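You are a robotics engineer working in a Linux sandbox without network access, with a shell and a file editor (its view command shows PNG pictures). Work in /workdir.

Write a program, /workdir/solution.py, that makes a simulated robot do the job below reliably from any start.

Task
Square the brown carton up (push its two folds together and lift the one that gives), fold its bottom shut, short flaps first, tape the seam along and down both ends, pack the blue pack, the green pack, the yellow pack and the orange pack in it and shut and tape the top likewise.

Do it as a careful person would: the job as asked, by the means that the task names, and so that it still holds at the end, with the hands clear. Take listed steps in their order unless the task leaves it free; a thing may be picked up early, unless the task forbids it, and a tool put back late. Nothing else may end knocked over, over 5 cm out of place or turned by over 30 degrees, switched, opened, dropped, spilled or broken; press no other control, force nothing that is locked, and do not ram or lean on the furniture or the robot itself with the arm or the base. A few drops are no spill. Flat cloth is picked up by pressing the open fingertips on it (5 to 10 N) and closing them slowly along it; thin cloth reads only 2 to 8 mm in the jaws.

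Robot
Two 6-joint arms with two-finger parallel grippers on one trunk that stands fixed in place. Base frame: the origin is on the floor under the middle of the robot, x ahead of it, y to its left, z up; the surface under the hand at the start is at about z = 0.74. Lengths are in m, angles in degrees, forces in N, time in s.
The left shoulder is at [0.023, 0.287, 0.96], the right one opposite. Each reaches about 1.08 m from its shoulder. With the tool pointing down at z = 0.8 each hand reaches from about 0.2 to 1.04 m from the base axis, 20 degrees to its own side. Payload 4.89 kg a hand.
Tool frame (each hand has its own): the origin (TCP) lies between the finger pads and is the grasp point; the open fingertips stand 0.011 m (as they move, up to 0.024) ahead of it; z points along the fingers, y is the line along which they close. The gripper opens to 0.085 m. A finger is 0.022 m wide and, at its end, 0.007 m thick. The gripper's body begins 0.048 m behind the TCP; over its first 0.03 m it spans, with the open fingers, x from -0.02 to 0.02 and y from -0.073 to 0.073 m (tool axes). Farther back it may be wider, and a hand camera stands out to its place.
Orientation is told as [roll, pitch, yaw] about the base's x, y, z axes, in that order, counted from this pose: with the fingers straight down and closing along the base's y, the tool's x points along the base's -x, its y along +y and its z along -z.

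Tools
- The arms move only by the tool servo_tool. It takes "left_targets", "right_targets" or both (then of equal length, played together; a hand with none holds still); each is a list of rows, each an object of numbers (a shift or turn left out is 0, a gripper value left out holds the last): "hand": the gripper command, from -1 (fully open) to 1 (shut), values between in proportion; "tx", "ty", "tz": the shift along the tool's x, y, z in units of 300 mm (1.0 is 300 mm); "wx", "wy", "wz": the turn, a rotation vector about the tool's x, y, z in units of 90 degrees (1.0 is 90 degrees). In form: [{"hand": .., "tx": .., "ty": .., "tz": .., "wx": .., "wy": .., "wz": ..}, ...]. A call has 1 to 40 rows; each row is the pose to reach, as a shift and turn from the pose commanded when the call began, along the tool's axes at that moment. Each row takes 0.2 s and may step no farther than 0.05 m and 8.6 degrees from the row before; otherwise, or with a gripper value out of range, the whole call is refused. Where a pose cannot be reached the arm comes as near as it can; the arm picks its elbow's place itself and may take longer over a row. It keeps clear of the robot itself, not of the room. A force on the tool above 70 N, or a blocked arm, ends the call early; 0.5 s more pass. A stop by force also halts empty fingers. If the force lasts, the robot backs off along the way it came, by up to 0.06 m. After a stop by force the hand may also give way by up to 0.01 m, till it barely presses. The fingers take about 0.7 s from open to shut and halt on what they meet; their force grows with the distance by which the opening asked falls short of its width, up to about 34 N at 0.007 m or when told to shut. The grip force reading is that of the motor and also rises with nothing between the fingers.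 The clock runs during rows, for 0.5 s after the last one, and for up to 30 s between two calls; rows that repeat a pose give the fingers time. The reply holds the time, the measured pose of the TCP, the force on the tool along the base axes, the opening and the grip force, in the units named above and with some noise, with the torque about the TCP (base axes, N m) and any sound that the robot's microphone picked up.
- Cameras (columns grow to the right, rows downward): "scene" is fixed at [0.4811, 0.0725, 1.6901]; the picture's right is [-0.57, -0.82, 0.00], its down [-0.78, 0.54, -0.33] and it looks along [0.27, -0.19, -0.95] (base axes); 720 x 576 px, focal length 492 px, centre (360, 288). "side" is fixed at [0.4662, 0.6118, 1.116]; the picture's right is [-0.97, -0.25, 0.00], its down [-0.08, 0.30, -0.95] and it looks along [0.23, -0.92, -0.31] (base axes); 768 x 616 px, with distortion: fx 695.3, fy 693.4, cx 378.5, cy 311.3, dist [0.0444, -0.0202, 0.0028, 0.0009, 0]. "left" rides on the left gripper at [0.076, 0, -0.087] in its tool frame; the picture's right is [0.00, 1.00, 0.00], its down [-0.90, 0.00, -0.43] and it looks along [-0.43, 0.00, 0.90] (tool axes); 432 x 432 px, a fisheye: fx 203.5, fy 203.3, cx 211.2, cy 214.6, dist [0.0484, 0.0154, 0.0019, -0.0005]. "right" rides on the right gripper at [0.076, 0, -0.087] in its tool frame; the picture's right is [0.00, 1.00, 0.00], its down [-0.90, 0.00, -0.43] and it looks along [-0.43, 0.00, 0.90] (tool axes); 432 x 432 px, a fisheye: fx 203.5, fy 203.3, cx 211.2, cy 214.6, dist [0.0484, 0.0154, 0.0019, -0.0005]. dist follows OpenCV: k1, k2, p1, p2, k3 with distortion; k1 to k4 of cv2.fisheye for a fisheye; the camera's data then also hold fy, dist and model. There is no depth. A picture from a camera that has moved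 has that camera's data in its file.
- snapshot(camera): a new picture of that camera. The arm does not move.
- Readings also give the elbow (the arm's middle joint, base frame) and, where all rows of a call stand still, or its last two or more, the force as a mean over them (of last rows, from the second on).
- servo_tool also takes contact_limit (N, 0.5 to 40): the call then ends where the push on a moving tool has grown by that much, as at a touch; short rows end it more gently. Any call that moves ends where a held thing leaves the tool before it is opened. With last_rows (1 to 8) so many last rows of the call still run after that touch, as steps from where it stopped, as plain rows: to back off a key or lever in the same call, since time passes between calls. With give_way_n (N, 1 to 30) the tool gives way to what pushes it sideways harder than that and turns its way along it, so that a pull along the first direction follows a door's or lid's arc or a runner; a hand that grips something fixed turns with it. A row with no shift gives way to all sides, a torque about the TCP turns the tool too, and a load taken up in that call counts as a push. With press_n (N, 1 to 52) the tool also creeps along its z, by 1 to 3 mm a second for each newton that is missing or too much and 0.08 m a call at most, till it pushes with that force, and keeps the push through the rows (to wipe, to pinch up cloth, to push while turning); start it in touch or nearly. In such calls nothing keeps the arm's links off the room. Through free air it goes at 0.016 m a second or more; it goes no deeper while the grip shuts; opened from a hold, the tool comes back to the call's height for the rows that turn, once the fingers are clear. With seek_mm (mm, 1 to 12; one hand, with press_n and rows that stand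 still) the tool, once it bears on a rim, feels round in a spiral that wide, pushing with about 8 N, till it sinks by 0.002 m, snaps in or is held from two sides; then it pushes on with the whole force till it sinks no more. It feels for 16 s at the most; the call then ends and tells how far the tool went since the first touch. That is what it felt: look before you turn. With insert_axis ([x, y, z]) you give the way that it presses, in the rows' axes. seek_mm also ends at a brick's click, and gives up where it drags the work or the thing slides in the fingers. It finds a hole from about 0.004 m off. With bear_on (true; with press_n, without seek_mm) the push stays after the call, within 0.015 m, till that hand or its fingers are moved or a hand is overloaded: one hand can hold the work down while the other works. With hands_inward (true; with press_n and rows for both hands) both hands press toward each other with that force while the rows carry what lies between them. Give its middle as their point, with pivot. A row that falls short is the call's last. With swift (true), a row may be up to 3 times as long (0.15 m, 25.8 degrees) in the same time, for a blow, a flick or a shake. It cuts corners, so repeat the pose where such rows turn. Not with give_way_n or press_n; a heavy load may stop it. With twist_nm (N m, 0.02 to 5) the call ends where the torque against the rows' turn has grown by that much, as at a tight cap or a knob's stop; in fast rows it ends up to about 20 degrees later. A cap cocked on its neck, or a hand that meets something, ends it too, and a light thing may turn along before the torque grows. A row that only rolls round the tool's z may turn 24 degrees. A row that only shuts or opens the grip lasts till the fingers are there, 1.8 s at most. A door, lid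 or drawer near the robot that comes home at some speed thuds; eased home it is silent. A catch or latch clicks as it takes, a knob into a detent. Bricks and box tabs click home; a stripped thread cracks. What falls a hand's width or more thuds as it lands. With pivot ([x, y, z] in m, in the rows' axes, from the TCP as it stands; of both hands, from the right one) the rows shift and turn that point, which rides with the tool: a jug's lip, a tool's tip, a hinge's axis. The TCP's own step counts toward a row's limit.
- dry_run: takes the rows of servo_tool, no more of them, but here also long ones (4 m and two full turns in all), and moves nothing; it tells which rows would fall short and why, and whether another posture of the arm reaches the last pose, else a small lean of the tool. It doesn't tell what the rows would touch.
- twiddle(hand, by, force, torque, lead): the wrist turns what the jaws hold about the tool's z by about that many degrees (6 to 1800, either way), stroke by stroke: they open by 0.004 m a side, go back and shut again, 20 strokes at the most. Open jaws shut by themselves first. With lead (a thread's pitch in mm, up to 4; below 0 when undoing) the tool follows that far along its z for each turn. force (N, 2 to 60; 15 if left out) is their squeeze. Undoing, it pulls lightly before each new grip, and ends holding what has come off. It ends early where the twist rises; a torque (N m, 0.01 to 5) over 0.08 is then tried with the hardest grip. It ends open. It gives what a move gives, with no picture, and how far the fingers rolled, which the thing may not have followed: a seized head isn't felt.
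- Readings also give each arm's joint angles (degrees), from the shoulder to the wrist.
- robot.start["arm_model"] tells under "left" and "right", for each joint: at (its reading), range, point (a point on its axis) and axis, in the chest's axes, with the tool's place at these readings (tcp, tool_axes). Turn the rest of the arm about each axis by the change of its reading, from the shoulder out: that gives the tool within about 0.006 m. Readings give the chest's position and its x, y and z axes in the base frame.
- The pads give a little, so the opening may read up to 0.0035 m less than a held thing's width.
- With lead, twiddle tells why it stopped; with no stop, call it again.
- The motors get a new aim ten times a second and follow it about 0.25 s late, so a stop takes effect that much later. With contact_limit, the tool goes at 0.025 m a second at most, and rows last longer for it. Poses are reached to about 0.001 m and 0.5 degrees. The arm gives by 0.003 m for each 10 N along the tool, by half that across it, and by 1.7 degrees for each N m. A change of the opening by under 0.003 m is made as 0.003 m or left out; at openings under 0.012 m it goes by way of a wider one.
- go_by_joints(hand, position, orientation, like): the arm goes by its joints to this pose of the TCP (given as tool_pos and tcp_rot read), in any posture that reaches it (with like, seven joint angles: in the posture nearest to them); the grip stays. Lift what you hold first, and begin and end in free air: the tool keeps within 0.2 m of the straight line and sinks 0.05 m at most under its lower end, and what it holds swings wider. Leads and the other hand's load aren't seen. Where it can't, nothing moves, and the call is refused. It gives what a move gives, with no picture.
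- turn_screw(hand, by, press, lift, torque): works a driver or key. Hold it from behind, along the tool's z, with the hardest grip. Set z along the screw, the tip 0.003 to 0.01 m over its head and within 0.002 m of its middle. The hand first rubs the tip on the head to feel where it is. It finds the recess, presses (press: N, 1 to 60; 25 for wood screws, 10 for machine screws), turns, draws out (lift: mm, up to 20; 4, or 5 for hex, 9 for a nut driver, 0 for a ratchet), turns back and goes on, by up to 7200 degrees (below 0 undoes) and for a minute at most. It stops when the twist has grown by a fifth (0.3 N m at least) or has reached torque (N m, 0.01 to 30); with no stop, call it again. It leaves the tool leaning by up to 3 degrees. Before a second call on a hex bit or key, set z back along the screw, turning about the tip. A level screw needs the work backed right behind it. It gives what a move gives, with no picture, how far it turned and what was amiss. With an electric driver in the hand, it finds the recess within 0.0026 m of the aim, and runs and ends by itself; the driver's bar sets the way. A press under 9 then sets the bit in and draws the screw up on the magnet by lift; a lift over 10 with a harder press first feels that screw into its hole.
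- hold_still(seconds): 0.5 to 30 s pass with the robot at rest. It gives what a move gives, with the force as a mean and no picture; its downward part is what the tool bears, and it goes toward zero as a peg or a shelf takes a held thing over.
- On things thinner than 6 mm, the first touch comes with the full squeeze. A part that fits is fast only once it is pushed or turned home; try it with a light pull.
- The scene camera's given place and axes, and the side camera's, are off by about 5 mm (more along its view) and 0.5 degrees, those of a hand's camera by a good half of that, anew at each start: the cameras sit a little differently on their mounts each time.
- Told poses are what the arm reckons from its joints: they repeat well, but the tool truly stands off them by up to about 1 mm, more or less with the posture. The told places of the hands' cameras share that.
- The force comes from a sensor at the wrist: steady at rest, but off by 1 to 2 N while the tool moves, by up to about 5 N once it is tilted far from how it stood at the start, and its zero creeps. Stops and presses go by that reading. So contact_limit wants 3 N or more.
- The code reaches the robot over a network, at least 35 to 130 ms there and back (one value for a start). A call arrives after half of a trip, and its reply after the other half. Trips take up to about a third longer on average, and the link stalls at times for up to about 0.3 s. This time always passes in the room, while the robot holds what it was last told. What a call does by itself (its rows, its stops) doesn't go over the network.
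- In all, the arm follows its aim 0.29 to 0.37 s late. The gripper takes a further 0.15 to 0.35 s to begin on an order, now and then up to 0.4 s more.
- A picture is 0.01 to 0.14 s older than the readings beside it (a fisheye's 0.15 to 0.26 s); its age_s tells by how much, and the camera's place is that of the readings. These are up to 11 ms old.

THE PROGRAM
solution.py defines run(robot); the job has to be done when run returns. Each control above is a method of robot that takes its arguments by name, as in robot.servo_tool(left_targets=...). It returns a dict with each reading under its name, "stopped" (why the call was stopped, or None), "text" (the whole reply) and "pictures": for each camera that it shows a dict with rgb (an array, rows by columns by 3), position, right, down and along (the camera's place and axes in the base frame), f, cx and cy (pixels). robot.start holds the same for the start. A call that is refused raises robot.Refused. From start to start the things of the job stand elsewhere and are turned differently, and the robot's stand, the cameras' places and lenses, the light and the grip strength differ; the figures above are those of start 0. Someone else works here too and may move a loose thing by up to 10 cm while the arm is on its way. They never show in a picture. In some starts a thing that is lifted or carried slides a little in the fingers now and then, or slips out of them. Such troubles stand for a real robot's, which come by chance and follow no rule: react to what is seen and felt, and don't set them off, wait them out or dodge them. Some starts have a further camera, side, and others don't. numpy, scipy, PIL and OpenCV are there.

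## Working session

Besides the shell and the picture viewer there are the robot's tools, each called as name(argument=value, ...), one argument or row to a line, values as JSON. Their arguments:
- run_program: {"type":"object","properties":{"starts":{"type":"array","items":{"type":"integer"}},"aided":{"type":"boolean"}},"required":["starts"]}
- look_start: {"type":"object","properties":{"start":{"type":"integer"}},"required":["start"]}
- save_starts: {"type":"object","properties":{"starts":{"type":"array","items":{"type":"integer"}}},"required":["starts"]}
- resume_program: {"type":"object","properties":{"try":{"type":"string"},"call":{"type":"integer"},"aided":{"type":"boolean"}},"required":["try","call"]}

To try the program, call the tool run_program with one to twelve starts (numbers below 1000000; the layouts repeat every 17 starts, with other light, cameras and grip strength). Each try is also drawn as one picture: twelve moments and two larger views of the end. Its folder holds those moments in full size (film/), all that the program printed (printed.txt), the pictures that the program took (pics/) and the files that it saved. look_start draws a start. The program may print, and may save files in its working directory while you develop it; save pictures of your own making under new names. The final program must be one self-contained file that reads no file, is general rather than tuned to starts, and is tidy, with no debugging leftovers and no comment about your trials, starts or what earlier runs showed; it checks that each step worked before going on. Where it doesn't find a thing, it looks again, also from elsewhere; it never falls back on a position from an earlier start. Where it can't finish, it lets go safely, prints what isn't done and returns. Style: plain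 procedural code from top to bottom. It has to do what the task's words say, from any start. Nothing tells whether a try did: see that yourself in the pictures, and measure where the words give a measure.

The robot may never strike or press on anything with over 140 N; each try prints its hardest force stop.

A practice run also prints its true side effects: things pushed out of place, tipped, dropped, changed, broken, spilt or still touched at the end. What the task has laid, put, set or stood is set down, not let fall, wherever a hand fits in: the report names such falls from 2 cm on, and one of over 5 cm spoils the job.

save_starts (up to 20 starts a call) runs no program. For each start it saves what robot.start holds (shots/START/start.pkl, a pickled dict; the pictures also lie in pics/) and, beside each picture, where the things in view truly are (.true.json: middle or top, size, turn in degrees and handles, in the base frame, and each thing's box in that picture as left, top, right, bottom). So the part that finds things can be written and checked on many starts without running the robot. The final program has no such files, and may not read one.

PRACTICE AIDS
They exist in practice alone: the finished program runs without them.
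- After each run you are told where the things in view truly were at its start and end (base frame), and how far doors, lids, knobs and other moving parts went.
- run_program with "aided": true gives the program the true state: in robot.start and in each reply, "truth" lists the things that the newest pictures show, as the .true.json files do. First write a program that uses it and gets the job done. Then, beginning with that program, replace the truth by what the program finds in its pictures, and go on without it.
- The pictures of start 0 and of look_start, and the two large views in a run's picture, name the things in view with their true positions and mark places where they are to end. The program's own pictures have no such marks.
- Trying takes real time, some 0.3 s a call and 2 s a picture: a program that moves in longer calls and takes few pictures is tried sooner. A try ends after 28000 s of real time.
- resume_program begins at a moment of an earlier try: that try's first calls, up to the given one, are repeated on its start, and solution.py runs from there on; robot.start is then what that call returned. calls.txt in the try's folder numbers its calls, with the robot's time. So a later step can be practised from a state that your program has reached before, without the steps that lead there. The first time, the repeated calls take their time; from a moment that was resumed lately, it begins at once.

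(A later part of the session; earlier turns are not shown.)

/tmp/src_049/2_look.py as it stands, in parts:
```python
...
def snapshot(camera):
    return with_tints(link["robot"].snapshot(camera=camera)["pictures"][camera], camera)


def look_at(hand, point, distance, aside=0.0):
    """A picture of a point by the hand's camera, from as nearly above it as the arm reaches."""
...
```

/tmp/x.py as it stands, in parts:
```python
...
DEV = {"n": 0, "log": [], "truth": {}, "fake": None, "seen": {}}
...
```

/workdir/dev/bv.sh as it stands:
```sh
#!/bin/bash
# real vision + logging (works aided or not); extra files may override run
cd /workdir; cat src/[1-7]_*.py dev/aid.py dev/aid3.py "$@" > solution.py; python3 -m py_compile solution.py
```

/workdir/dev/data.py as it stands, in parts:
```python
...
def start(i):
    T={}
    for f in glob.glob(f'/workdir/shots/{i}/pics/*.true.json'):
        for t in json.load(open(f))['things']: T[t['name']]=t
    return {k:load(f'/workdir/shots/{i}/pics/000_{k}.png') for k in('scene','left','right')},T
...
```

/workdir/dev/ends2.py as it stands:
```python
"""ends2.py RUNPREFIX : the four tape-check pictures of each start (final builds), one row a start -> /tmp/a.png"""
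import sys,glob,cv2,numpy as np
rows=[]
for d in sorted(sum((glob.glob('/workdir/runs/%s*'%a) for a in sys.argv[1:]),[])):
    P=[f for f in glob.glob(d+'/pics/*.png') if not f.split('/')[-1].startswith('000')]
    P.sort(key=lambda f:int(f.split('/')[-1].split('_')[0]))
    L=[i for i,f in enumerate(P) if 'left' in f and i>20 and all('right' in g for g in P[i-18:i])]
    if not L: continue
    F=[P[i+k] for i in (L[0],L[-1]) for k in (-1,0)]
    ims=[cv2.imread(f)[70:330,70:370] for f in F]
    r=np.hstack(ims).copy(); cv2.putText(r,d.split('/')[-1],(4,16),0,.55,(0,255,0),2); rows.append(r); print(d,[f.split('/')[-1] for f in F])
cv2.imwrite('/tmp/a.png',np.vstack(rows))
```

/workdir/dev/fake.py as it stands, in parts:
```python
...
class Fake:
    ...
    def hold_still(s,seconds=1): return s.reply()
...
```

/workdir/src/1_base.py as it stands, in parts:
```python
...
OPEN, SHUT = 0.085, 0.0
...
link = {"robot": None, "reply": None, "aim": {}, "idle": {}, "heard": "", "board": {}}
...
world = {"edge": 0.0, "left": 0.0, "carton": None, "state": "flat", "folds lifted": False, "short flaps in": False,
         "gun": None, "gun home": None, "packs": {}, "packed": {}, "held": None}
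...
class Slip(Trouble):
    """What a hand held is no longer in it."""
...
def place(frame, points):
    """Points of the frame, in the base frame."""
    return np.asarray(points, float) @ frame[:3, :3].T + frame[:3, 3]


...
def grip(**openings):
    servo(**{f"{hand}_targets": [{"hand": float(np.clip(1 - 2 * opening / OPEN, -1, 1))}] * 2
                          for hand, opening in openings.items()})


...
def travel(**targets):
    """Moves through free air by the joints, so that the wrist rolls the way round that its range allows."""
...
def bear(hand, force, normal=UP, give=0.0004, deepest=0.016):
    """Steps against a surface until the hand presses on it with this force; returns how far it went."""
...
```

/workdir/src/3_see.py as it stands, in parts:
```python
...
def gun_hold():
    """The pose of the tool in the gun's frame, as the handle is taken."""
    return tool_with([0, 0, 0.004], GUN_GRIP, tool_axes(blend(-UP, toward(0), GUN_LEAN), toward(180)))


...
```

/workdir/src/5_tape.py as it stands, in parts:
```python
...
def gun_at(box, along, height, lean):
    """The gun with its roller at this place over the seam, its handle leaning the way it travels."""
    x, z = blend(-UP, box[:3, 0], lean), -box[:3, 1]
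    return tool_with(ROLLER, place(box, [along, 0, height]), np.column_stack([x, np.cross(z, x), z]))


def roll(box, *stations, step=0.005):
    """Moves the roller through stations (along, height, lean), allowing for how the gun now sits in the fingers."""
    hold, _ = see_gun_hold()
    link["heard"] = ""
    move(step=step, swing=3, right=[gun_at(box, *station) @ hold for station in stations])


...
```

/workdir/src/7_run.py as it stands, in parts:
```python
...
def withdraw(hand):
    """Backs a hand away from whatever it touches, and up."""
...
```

```bash
cd /workdir && cat src/6_packs.py; cat dev/k2.py
```

```text
# ---------------------------------------------------------------- packing

def pack_hold(size, side, lean):
    """The pose of the tool in a pack's frame, with the camera to one side (a heading) and the wrist leaning there."""
    return pose([0, 0, 0.028 - size[2] / 2], tool_axes(blend(-UP, -toward(side), lean), toward(side)))


def held_width(size, side):
    return size[0] if side % 180 else size[1]


def room_for(balls, name):
    """The smallest gap between some balls and the carton or a pack other than the named one."""
    blocks = [(frame, np.array(size) / 2) for other, (frame, size) in world["packs"].items() if other != name]
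    return min(clearance(*block, balls) for block in blocks + [(world["carton"], OPEN_CARTON)])


def arm_clearance(hand, name, target, opening):
    """The smallest gap between an arm at this pose and the carton, the other packs and the bench; -1 out of reach."""
    angles = posture(hand, target)
    if angles is None:
        return -1.0
    apart = (min(opening, OPEN) + FINGER_THICKNESS) / 2
    tips = grid([-0.01, 0.01], [-apart, apart], [0.01], [0.0]).reshape(-1, 4)
    body, tips = (np.column_stack([place(target, balls[:, :3]), balls[:, 3]]) for balls in (HAND_BALLS, tips))
    balls = np.vstack([body, arm_balls(hand, angles)])
    return min(room_for(np.vstack([balls, tips]), name), *(balls[:, 2] - balls[:, 3] - BENCH))


def place_in_carton(size, side):
    """The frame of a pack on the lower of two piles, turned so that the hand's camera is toward the middle."""
    end = min((-1, 1), key=lambda end: round(pile_at(place(world["carton"], [end * 0.048, 0, 0])), 3))
    point = place(world["carton"], [end * 0.048, 0, 0])
    return level_pose(*point[:2], heading_of(world["carton"]) + 90 + 90 * end + side, pile_at(point) + size[2] / 2)


def workable(hand, name, grasp, width):
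    """Whether the hand can get to this pose on the bench, and away from it, past the carton."""
    hover = shifted(grasp, UP * 0.09)
    if any(arm_clearance(hand, name, stop, width + 0.02) < 0.004 for stop in (grasp, hover)):
        return False
    way = [[*point, 0.05] for point in np.linspace(hover[:3, 3], raised(hand, hover, 0.99)[:3, 3], 5)]
    return clearance(world["carton"], OPEN_CARTON, way) > 0


def direct_way(name, frame, size):
    """The hand and the side of a hold with which the pack goes straight into the carton, if any does."""
    ways = []
    for hand, side in [(hand, side) for hand in HANDS for side in (0, 180)]:
        hold = pack_hold(size, side, 12)
        grasp, inside = frame @ hold, place_in_carton(size, side) @ hold
        if workable(hand, name, grasp, size[1]) and reaches(hand, inside, shifted(inside, UP * 0.2)):
            ways.append((min(arm_clearance(hand, name, grasp, SHUT), 0.02), posture(hand, grasp)[2], hand, side))
    return (*max(ways)[2:], 12, None) if ways else None


def free_for_pack(name, point, room):
    """Whether a pack at this point is well on the bench, this far from the other things."""
    return (0.05 < point[0] - world["edge"] < 0.34 and point[1] < world["left"]
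            and clearance(pose(point, np.eye(3)), np.zeros(3), pack_balls(but=name) + gun_balls()) > room
            and clearance(world["carton"], OPEN_CARTON, [*point, 0]) > room)


def relay_way(name, frame, size):
    """A hand, a hold and a free place on the bench from which the pack can go on into the carton."""
    spots = grid(world["edge"] + np.arange(0.06, 0.22, 0.05), np.arange(-0.45, 0.25, 0.03), [frame[2, 3]])
    spots = sorted((spot for spot in spots.reshape(-1, 3) if free_for_pack(name, spot, 0.05)),
                   key=lambda spot: np.linalg.norm(spot - frame[:3, 3]) + 2 * np.linalg.norm(spot - shoulder("right"))
                   - free_for_pack(name, spot, 0.075))
    for hand, side, lean in [(hand, side, lean) for sides in ((0, 180), (90, 270))
                             for lean in (12, -10, 25, -25, 38, -38) for hand in HANDS for side in sides]:
        hold, width = pack_hold(size, side, lean), held_width(size, side)
        if width > OPEN - 0.012 or not workable(hand, name, frame @ hold, width):
            continue
        for spot in [spot for spot in spots if hand == "right" or spot[1] > world["carton"][1, 3]]:
            for goal in [pose(spot, turn(UP, heading_of(frame) + swing)) for swing in (0, 30, -30, 60, -60, 90, -90)]:
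                if workable(hand, name, goal @ hold, width) and direct_way(name, goal, size):
                    return hand, side, lean, goal
    return None


def pushing_path(frame, size, slide, axes):
    """The poses in which shut fingers come down behind a pack, slide it and leave again."""
    back = -unit(slide)
    overhang = max(0.0, back @ axes[:, 2]) / -axes[2, 2] * (size[2] - 0.008)
    behind = frame[:3, 3] + UP * (0.016 - size[2] / 2) + back * (abs(back @ frame[:3, :3]) @ size / 2 + overhang)
    on, loose, away = touching(behind, back, axes, SHUT), back * 0.008, -axes[:, 2]
    return [shifted(on, by) for by in (loose + away * 0.15, loose + away * 0.05, loose,
                                       slide, slide + loose, slide + loose + away * 0.15)]


def slide_way(name, frame, size):
    """A slide that gives the hands more room at a pack or brings it nearer; with a hand and its path."""
    def merit(slide):
        room = max(arm_clearance(hand, name, shifted(frame, slide) @ pack_hold(size, side, lean), size[1] + 0.02)
                   for hand in HANDS for side in (0, 180) for lean in (12, -25, 25))
        return np.clip(room, -0.03, 0.02) - 0.1 * np.linalg.norm(frame[:3, 3] + slide - shoulder("left"))

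    def free(slide):
        footprint = place(frame, grid(*[np.linspace(-1, 1, 5) * (span / 2 - 0.004) for span in size[:2]], [0]))
        swept = [[*(point + slide * share), 0] for point in footprint.reshape(-1, 3) for share in (0.4, 0.7, 1.0)]
        return room_for(swept, name) > 0 and free_for_pack(name, frame[:3, 3] + slide, 0.0)

    slides = [frame[:3, :3] @ toward(side) * length for side in (0, 90, 180, 270) for length in (0.04, 0.07, 0.1)]
    slants = [tool_axes(toward(heading) * lean - UP, toward(heading + camera)) for lean in (0.2, 0.5, 0.9, 1.2)
              for camera in (180, 0) for heading in sorted(range(-150, 151, 30), key=abs)]
    for slide in sorted(filter(free, slides), key=merit, reverse=True):
        for hand, axes in [(hand, axes) for axes in slants for hand in HANDS]:
            path = pushing_path(frame, size, slide, axes)
            if all(arm_clearance(hand, name, stop, SHUT) > 0.008 for stop in path[::-1]):
                return slide, hand, path
    raise Trouble(f"the {name} pack cannot be reached")


def slide_pack(name, frame, size):
    """Pushes a pack that neither hand can take to a better place."""
    slide, hand, path = slide_way(name, frame, size)
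    grip(**{hand: SHUT})
    come_down(0.99, **{hand: path[0]})
    move(step=0.02, **{hand: path[1]})
    if move(step=0.005, touch=6, **{hand: path[2]}):
        raise Trouble(f"the fingers find no room behind the {name} pack")
    move(step=0.008, **{hand: path[3:]})
    world["packs"][name] = shifted(frame, slide), size
    rise(0.99, hand)
    park(hand)


def take_pack(name):
    """Picks a pack up. Returns the side of the hold and, if it cannot go straight in, a place to relay it to."""
    frame, size = world["packs"][name]
    for _ in range(5):
        way = direct_way(name, frame, size) or relay_way(name, frame, size)
        if way is None:
            slide_pack(name, frame, size)
            see_carton("upright", reach=0.05, swing=15)
            park("right")
            frame, size = see_pack(name)
            continue
        hand, side, lean, relay = way
        hold, width = pack_hold(size, side, lean), held_width(size, side)
        grip(**{hand: width + 0.02})
        come_down(1.0, **{hand: shifted(frame @ hold, UP * 0.09)})
        seen = note_packs(snapshot(hand), name)
        if seen is not None and world["packs"][name][1] == size:
            seen = min((seen, seen @ pose([0, 0, 0], turn(UP, 180))), key=lambda one: gap_between(frame, one)[1])
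            shift, angle = gap_between(frame, seen)
            if shift < 0.02 and angle < 12:
                frame = seen
                break
        rise(1.0, hand)
        park(hand)
        frame, size = see_pack(name)
    else:
        raise Trouble(f"the {name} pack cannot be reached")
    move(step=0.02, **{hand: shifted(frame @ hold, UP * 0.04)})
    if move(step=0.005, touch=6, **{hand: frame @ hold}):
        raise Trouble(f"the fingers have come down on the {name} pack")
    grip(**{hand: SHUT})
    if not grips(hand, width):
        raise Trouble(f"the {name} pack is not between the fingers")
    world["packs"][name] = frame, size
    world["held"] = {"name": f"{name} pack", "hand": hand, "width": width, "pack": name, "hold": hold, "from": frame}
    move(step=0.015, **{hand: shifted(frame @ hold, UP * 0.08)})
    rise(0.99, hand)
    return side, relay


def set_down(goal, clear):
    """Lowers the held pack, upright over the last stretch (clear), onto what lies under the goal, and lets go."""
    name, hand, hold, width = (world["held"][key] for key in ("pack", "hand", "hold", "width"))
    travel(**{hand: raised(hand, goal @ hold, 0.99)})
    world["packs"][name] = goal, world["packs"][name][1]
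    move(step=0.02, **{hand: [shifted(goal @ hold, UP * above) for above in (clear, 0.03)]})
    move(step=0.004, touch=3, **{hand: shifted(goal @ hold, -UP * 0.015)})
    world["held"] = None
    grip(**{hand: width + 0.012})
    move(step=0.02, **{hand: shifted(goal @ hold, UP * clear)})
    rise(0.99, hand)
    park(hand)


def pack_one(name):
    """Moves a pack till it is seen in the carton."""
    park(*HANDS)
    for _ in range(4):
        if in_carton(see_pack(name)[0][:3, 3]):
            world["packed"][name] = world["packs"].pop(name)
            return
        side, relay = take_pack(name)
        if relay is None:
            set_down(place_in_carton(world["packs"][name][1], side), 0.19)
        else:
            set_down(relay, 0.09)
    raise Trouble(f"the {name} pack is not in the carton")


import sys,pickle,glob,re,time; sys.path.insert(0,'/workdir/dev')
for f in ('1_base','2_look','3_see','4_carton','5_tape','6_packs'): exec(compile(open(f'/workdir/src/{f}.py').read(),f,'exec'))
np.set_printoptions(precision=3,suppress=True,linewidth=150)
def load(run,n=None,mark=None):
    d=sorted(glob.glob('/workdir/runs/%s*'%run))[0]; s=int(d.split('start')[1])
    marks,am=pickle.load(open(d+'/marks.pkl','rb'))
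    class R: start={"arm_model":am,"chest position":[0,0,.96],"chest axes":np.eye(3)}
    link['robot']=R
    if mark: w=[v for k,v in marks.items() if mark in k][0][1]
    else: w=[e for e in pickle.load(open(d+'/log.pkl','rb')) if e['n']<=n][-1]['world']
    world.update(w); link['board']=list(marks.values())[-1][2]; return d
import json
def pic(f):
    p=json.load(open(f[:-4]+'.json')); p['rgb']=cv2.imread(f)[...,::-1].copy()
    for k in ('position','right','down','along'): p[k]=np.array(p[k])
    cam=f[:-4].split('_')[-1]; return with_tints(p,cam)
```

```bash
cd /workdir && for r in 028_start9 043_start15 046_start33 050_start112; do echo "== $r"; grep -n -B7 -A1 "gun has slipped" runs/$r/moves.txt | cut -c1-230 | head -24; done
```

```text
== 028_start9
438-376 t822 bear:347 lay_strip:1135 shut_and_tape:1153 | l [0.7167, -0.0973, 0.8629] F[0.4, -0.4, 9.1] g0.0000 r [0.6877, -0.16, 1.0544] F[1.9, -1.0, -1.3] g0.0219 
439-377 t823 bear:347 lay_strip:1135 shut_and_tape:1153 | l [0.7168, -0.0972, 0.8625] F[-0.8, -0.5, 13.9] g0.0000 r [0.6876, -0.16, 1.0545] F[2.1, -1.2, -1.7] g0.0219 
440-378 t824 bear:347 lay_strip:1135 shut_and_tape:1153 | l [0.7168, -0.0972, 0.8625] F[-0.8, -0.2, 14.8] g0.0000 r [0.6876, -0.16, 1.0545] F[1.9, -1.1, -1.7] g0.0219 
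441-   >> 379 handle [-1.3  0.1  6.4  0.1] (array([ 1.8,  1.4, -3.8]), 94)
442-380 t831 roll:1106 lay_strip:1137 shut_and_tape:1153 | l [0.7168, -0.0972, 0.8625] F[-0.5, -0.7, 14.1] g0.0000 r [0.5445, -0.0203, 1.0082] F[2.9, -1.9, 0.7] g0.0219  heard: snap, rip
443-   >> 381 handle [-1.4 -0.3  5.2 -0.2] (array([ 2. ,  1.9, -2.6]), 92)
444-382 t838 roll:1106 lay_strip:1138 shut_and_tape:1153 | l [0.7172, -0.0976, 0.8624] F[3.9, -4.0, 14.7] g0.0000 r [0.5129, 0.0077, 0.9336] F[-13.7, 12.4, 16.2] g0.0292 
445:Trying to shut and tape its top: the tape gun has slipped out of the fingers.
446-383 t840 withdraw:1328 let_go:1335 attempt:1358 | l [0.7177, -0.0813, 0.886] F[1.0, -0.4, 1.1] g0.0000 r [0.5205, 0.0026, 0.9245] F[2.6, -2.1, -3.9] g0.0227 
== 043_start15
164-154 t287 lay_strip:1166 shut_and_tape:1173 attempt:1373 | l [0.7222, -0.1338, 0.9362] F[0.2, 0.6, 12.5] g0.0000 r [0.5288, -0.0444, 1.1589] F[0.6, 0.2, -5.2] g0.0221 
165-155 t288 rise:316 shut_and_tape:1174 attempt:1373 | l [0.721, -0.1343, 1.0235] F[0.3, 0.0, 0.2] g0.0000 r [0.5293, -0.0439, 1.1585] F[0.8, 0.4, -5.2] g0.0221 
166-156 t293 travel:304 park:324 shut_and_tape:1175 | l [0.3989, 0.4496, 1.0983] F[-0.1, -0.5, -0.4] g0.0000 r [0.5291, -0.0439, 1.1585] F[0.9, 1.2, -5.0] g0.0221 
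167-157 t299 travel:304 put_gun_back:1085 shut_and_tape:1176 | l [0.3997, 0.4494, 1.0985] F[-0.2, -0.1, -0.1] g0.0000 r [0.7759, -0.5941, 0.9994] F[0.0, 1.4, -5.0] g0.0221 
168-   >> 158 handle [ 0.6  0.5 10.   4.9] (array([  3.3,   1.8, -11.4]), 7) roller [417. -40. 105.]
169-159 t301 put_gun_back:1087 shut_and_tape:1176 attempt:1373 | l [0.3988, 0.4496, 1.0984] F[-1.1, 0.2, -0.4] g0.0000 r [0.7752, -0.5932, 0.8636] F[0.4, 0.8, -0.3] g0.0000 stopped in row 7 (right hand): the held thing left the to
170-160 t303 put_gun_back:1087 shut_and_tape:1176 attempt:1373 | l [0.3989, 0.4495, 1.0984] F[-0.9, 0.1, -1.0] g0.0000 r [0.775, -0.5946, 0.797] F[0.3, 1.0, -0.6] g0.0000 
171:Trying to shut and tape its bottom: the tape gun has slipped out of the fingers.
172-161 t304 withdraw:1348 let_go:1361 attempt:1378 | l [0.399, 0.4494, 1.0984] F[-0.7, 0.5, -1.2] g0.0000 r [0.7573, -0.6018, 0.8217] F[0.2, 0.6, -0.1] g0.0000 
== 046_start33
425-363 t819 grip:299 close_on_handle:1108 lift_gun:1134 | l [0.6416, -0.1015, 0.8622] F[0.2, 0.2, 16.7] g0.0512 r [0.9074, -0.5079, 0.9879] F[0.0, -0.2, -0.4] g0.0653 
426-364 t823 travel:322 come_down:329 close_on_handle:1109 | l [0.6412, -0.102, 0.8622] F[-0.2, 1.6, 16.0] g0.0512 r [0.8358, -0.5227, 1.0002] F[0.6, 0.5, -0.9] g0.0653 
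427-365 t825 come_down:330 close_on_handle:1109 lift_gun:1134 | l [0.6412, -0.102, 0.8622] F[0.2, 1.1, 16.0] g0.0512 r [0.8363, -0.5237, 0.8316] F[0.2, 0.2, -0.7] g0.0653 
428-366 t828 close_on_handle:1110 lift_gun:1134 take_gun:1165 | l [0.6412, -0.102, 0.8622] F[-0.3, 1.6, 16.1] g0.0512 r [0.8359, -0.5236, 0.7722] F[0.6, 0.1, -0.6] g0.0653 
429-367 t830 grip:299 close_on_handle:1112 lift_gun:1134 | l [0.6412, -0.102, 0.8622] F[0.0, 1.5, 15.9] g0.0512 r [0.8358, -0.524, 0.7718] F[0.1, 1.4, 0.4] g0.0220 
430-   >> 368 handle [-2.  -2.   3.5  0.9] (array([1.2, 0.6, 0.2]), 0) roller [510. -38. -22.]
431-369 t832 lift_gun:1143 take_gun:1165 shut_and_tape:1264 | l [0.6412, -0.1021, 0.8622] F[0.1, 1.5, 16.4] g0.0512 r [0.8356, -0.524, 0.801] F[0.9, 0.3, -4.3] g0.0220 
432:Picking the tape gun up: the tape gun has slipped out of the fingers.
433-370 t835 rise:334 take_gun:1171 shut_and_tape:1264 | l [0.6407, -0.1021, 0.8653] F[1.7, 1.9, 7.5] g0.0504 r [0.836, -0.5235, 0.9995] F[0.5, -0.2, -1.0] g0.0000 
== 050_start112
726-Trying to shut and tape its top: the tape does not follow the roller.
727-664 t1449 withdraw:1463 let_go:1469 attempt:1485 | l [0.7357, -0.2265, 0.8829] F[1.4, -0.2, -0.7] g0.0495 r [0.839, -0.344, 1.0552] F[1.3, -0.9, 9.3] g0.0221 
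728-665 t1451 withdraw:1464 let_go:1469 attempt:1485 | l [0.7363, -0.2274, 1.0395] F[1.9, -0.4, -1.5] g0.0495 r [0.839, -0.344, 1.0552] F[1.3, -0.5, 9.5] g0.0221 
729-666 t1456 travel:328 park:348 let_go:1471 | l [0.3993, 0.4495, 1.0969] F[0.4, -1.4, 0.2] g0.0495 r [0.8387, -0.344, 1.0552] F[0.5, -0.6, 10.1] g0.0221 
730-667 t1461 let_go:1472 attempt:1485 attempt:1610 | l [0.3999, 0.4497, 1.0971] F[0.5, -1.1, 0.2] g0.0495 r [0.8377, -0.3444, 1.1762] F[0.4, 0.7, -6.5] g0.0221  heard: snap
731-668 t1466 travel:328 put_gun_back:1161 let_go:1473 | l [0.3998, 0.4496, 1.0972] F[0.8, -1.1, -0.1] g0.0495 r [0.8626, -0.6478, 0.9976] F[0.4, 1.0, -5.9] g0.0221 
732-   >> 669 handle [-8.6  2.7  4.9  1.4] (array([ 1.3,  1.5, -0.7]), 0) roller [459. -74. 202.]
733:Trying to shut and tape its top: the tape gun has slipped out of the fingers.
734-== 669 take the hands clear
```

```bash
cd /workdir && cat > dev/x10.py <<'EOF'
# DEV: lets the gun fall at the far end, then stops (or goes on to the end of the bottom strip when GO_ON)
GO_ON = False
class Done(Exception): pass
def lay_strip(box, raw=lay_strip):
    if DEV.get("dropped"): return raw(box)
    DEV["dropped"] = True
    share = (abs(link["robot"].start["right_tool_pos"][0]) * 7919) % 1
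    bear("left", 18)
    travel(right=gun_at(box, 0.16, 0.1, 0) @ gun_hold())
    roll(box, (0.16 - 0.02 * share, 0.1 - 0.094 * share, 0), step=0.02)
    held = world["held"]; world["held"] = None
    grip(right=0.034); link["robot"].hold_still(seconds=2); DEV["n"] += 1; grip(right=SHUT)
    _print("dropped at share %.2f, call %d" % (share, DEV["n"]))
    if GO_ON: raise Slip("the tape gun has slipped out of the fingers")
    withdraw("right"); snapshot("scene"); _print("stop at call", DEV["n"])
    t = DEV["truth"].get("red tape gun") or (look_at("right", place(box, [0.3, 0, -0.1]), 0.4) and DEV["truth"].get("red tape gun"))
    _print("edge %.3f" % world["edge"], "box", box[:2, 3], t and {k: t[k] for k in t if k in ("centre", "yaw", "tilt", "handles")})
    raise Done
def roll_over(before, after, raw=roll_over):
    if before == "bottom up": raise Done
    return raw(before, after)
def run(robot, raw=run):
    try: raw(robot)
    except Done: pass
EOF
bash dev/bv.sh dev/x10.py; python3 dev/ends2.py 071
```

```text
/workdir/runs/071_start131 ['208_right.png', '212_left.png', '478_right.png', '481_left.png']
/workdir/runs/071_start132 ['220_right.png', '224_left.png', '486_right.png', '490_left.png']
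/workdir/runs/071_start133 ['210_right.png', '214_left.png', '476_right.png', '479_left.png']
/workdir/runs/071_start134 ['212_right.png', '215_left.png', '496_right.png', '499_left.png']
/workdir/runs/071_start135 ['231_right.png', '235_left.png', '526_right.png', '529_left.png']
/workdir/runs/071_start136 ['208_right.png', '212_left.png', '508_right.png', '512_left.png']
/workdir/runs/071_start138 ['211_right.png', '215_left.png', '479_right.png', '482_left.png']
/workdir/runs/071_start139 ['212_right.png', '215_left.png', '493_right.png', '496_left.png']
/workdir/runs/071_start140 ['221_right.png', '224_left.png', '555_right.png', '559_left.png']
/workdir/runs/071_start141 ['209_right.png', '213_left.png', '473_right.png', '476_left.png']
/workdir/runs/071_start142 ['227_right.png', '230_left.png', '504_right.png', '507_left.png']
```

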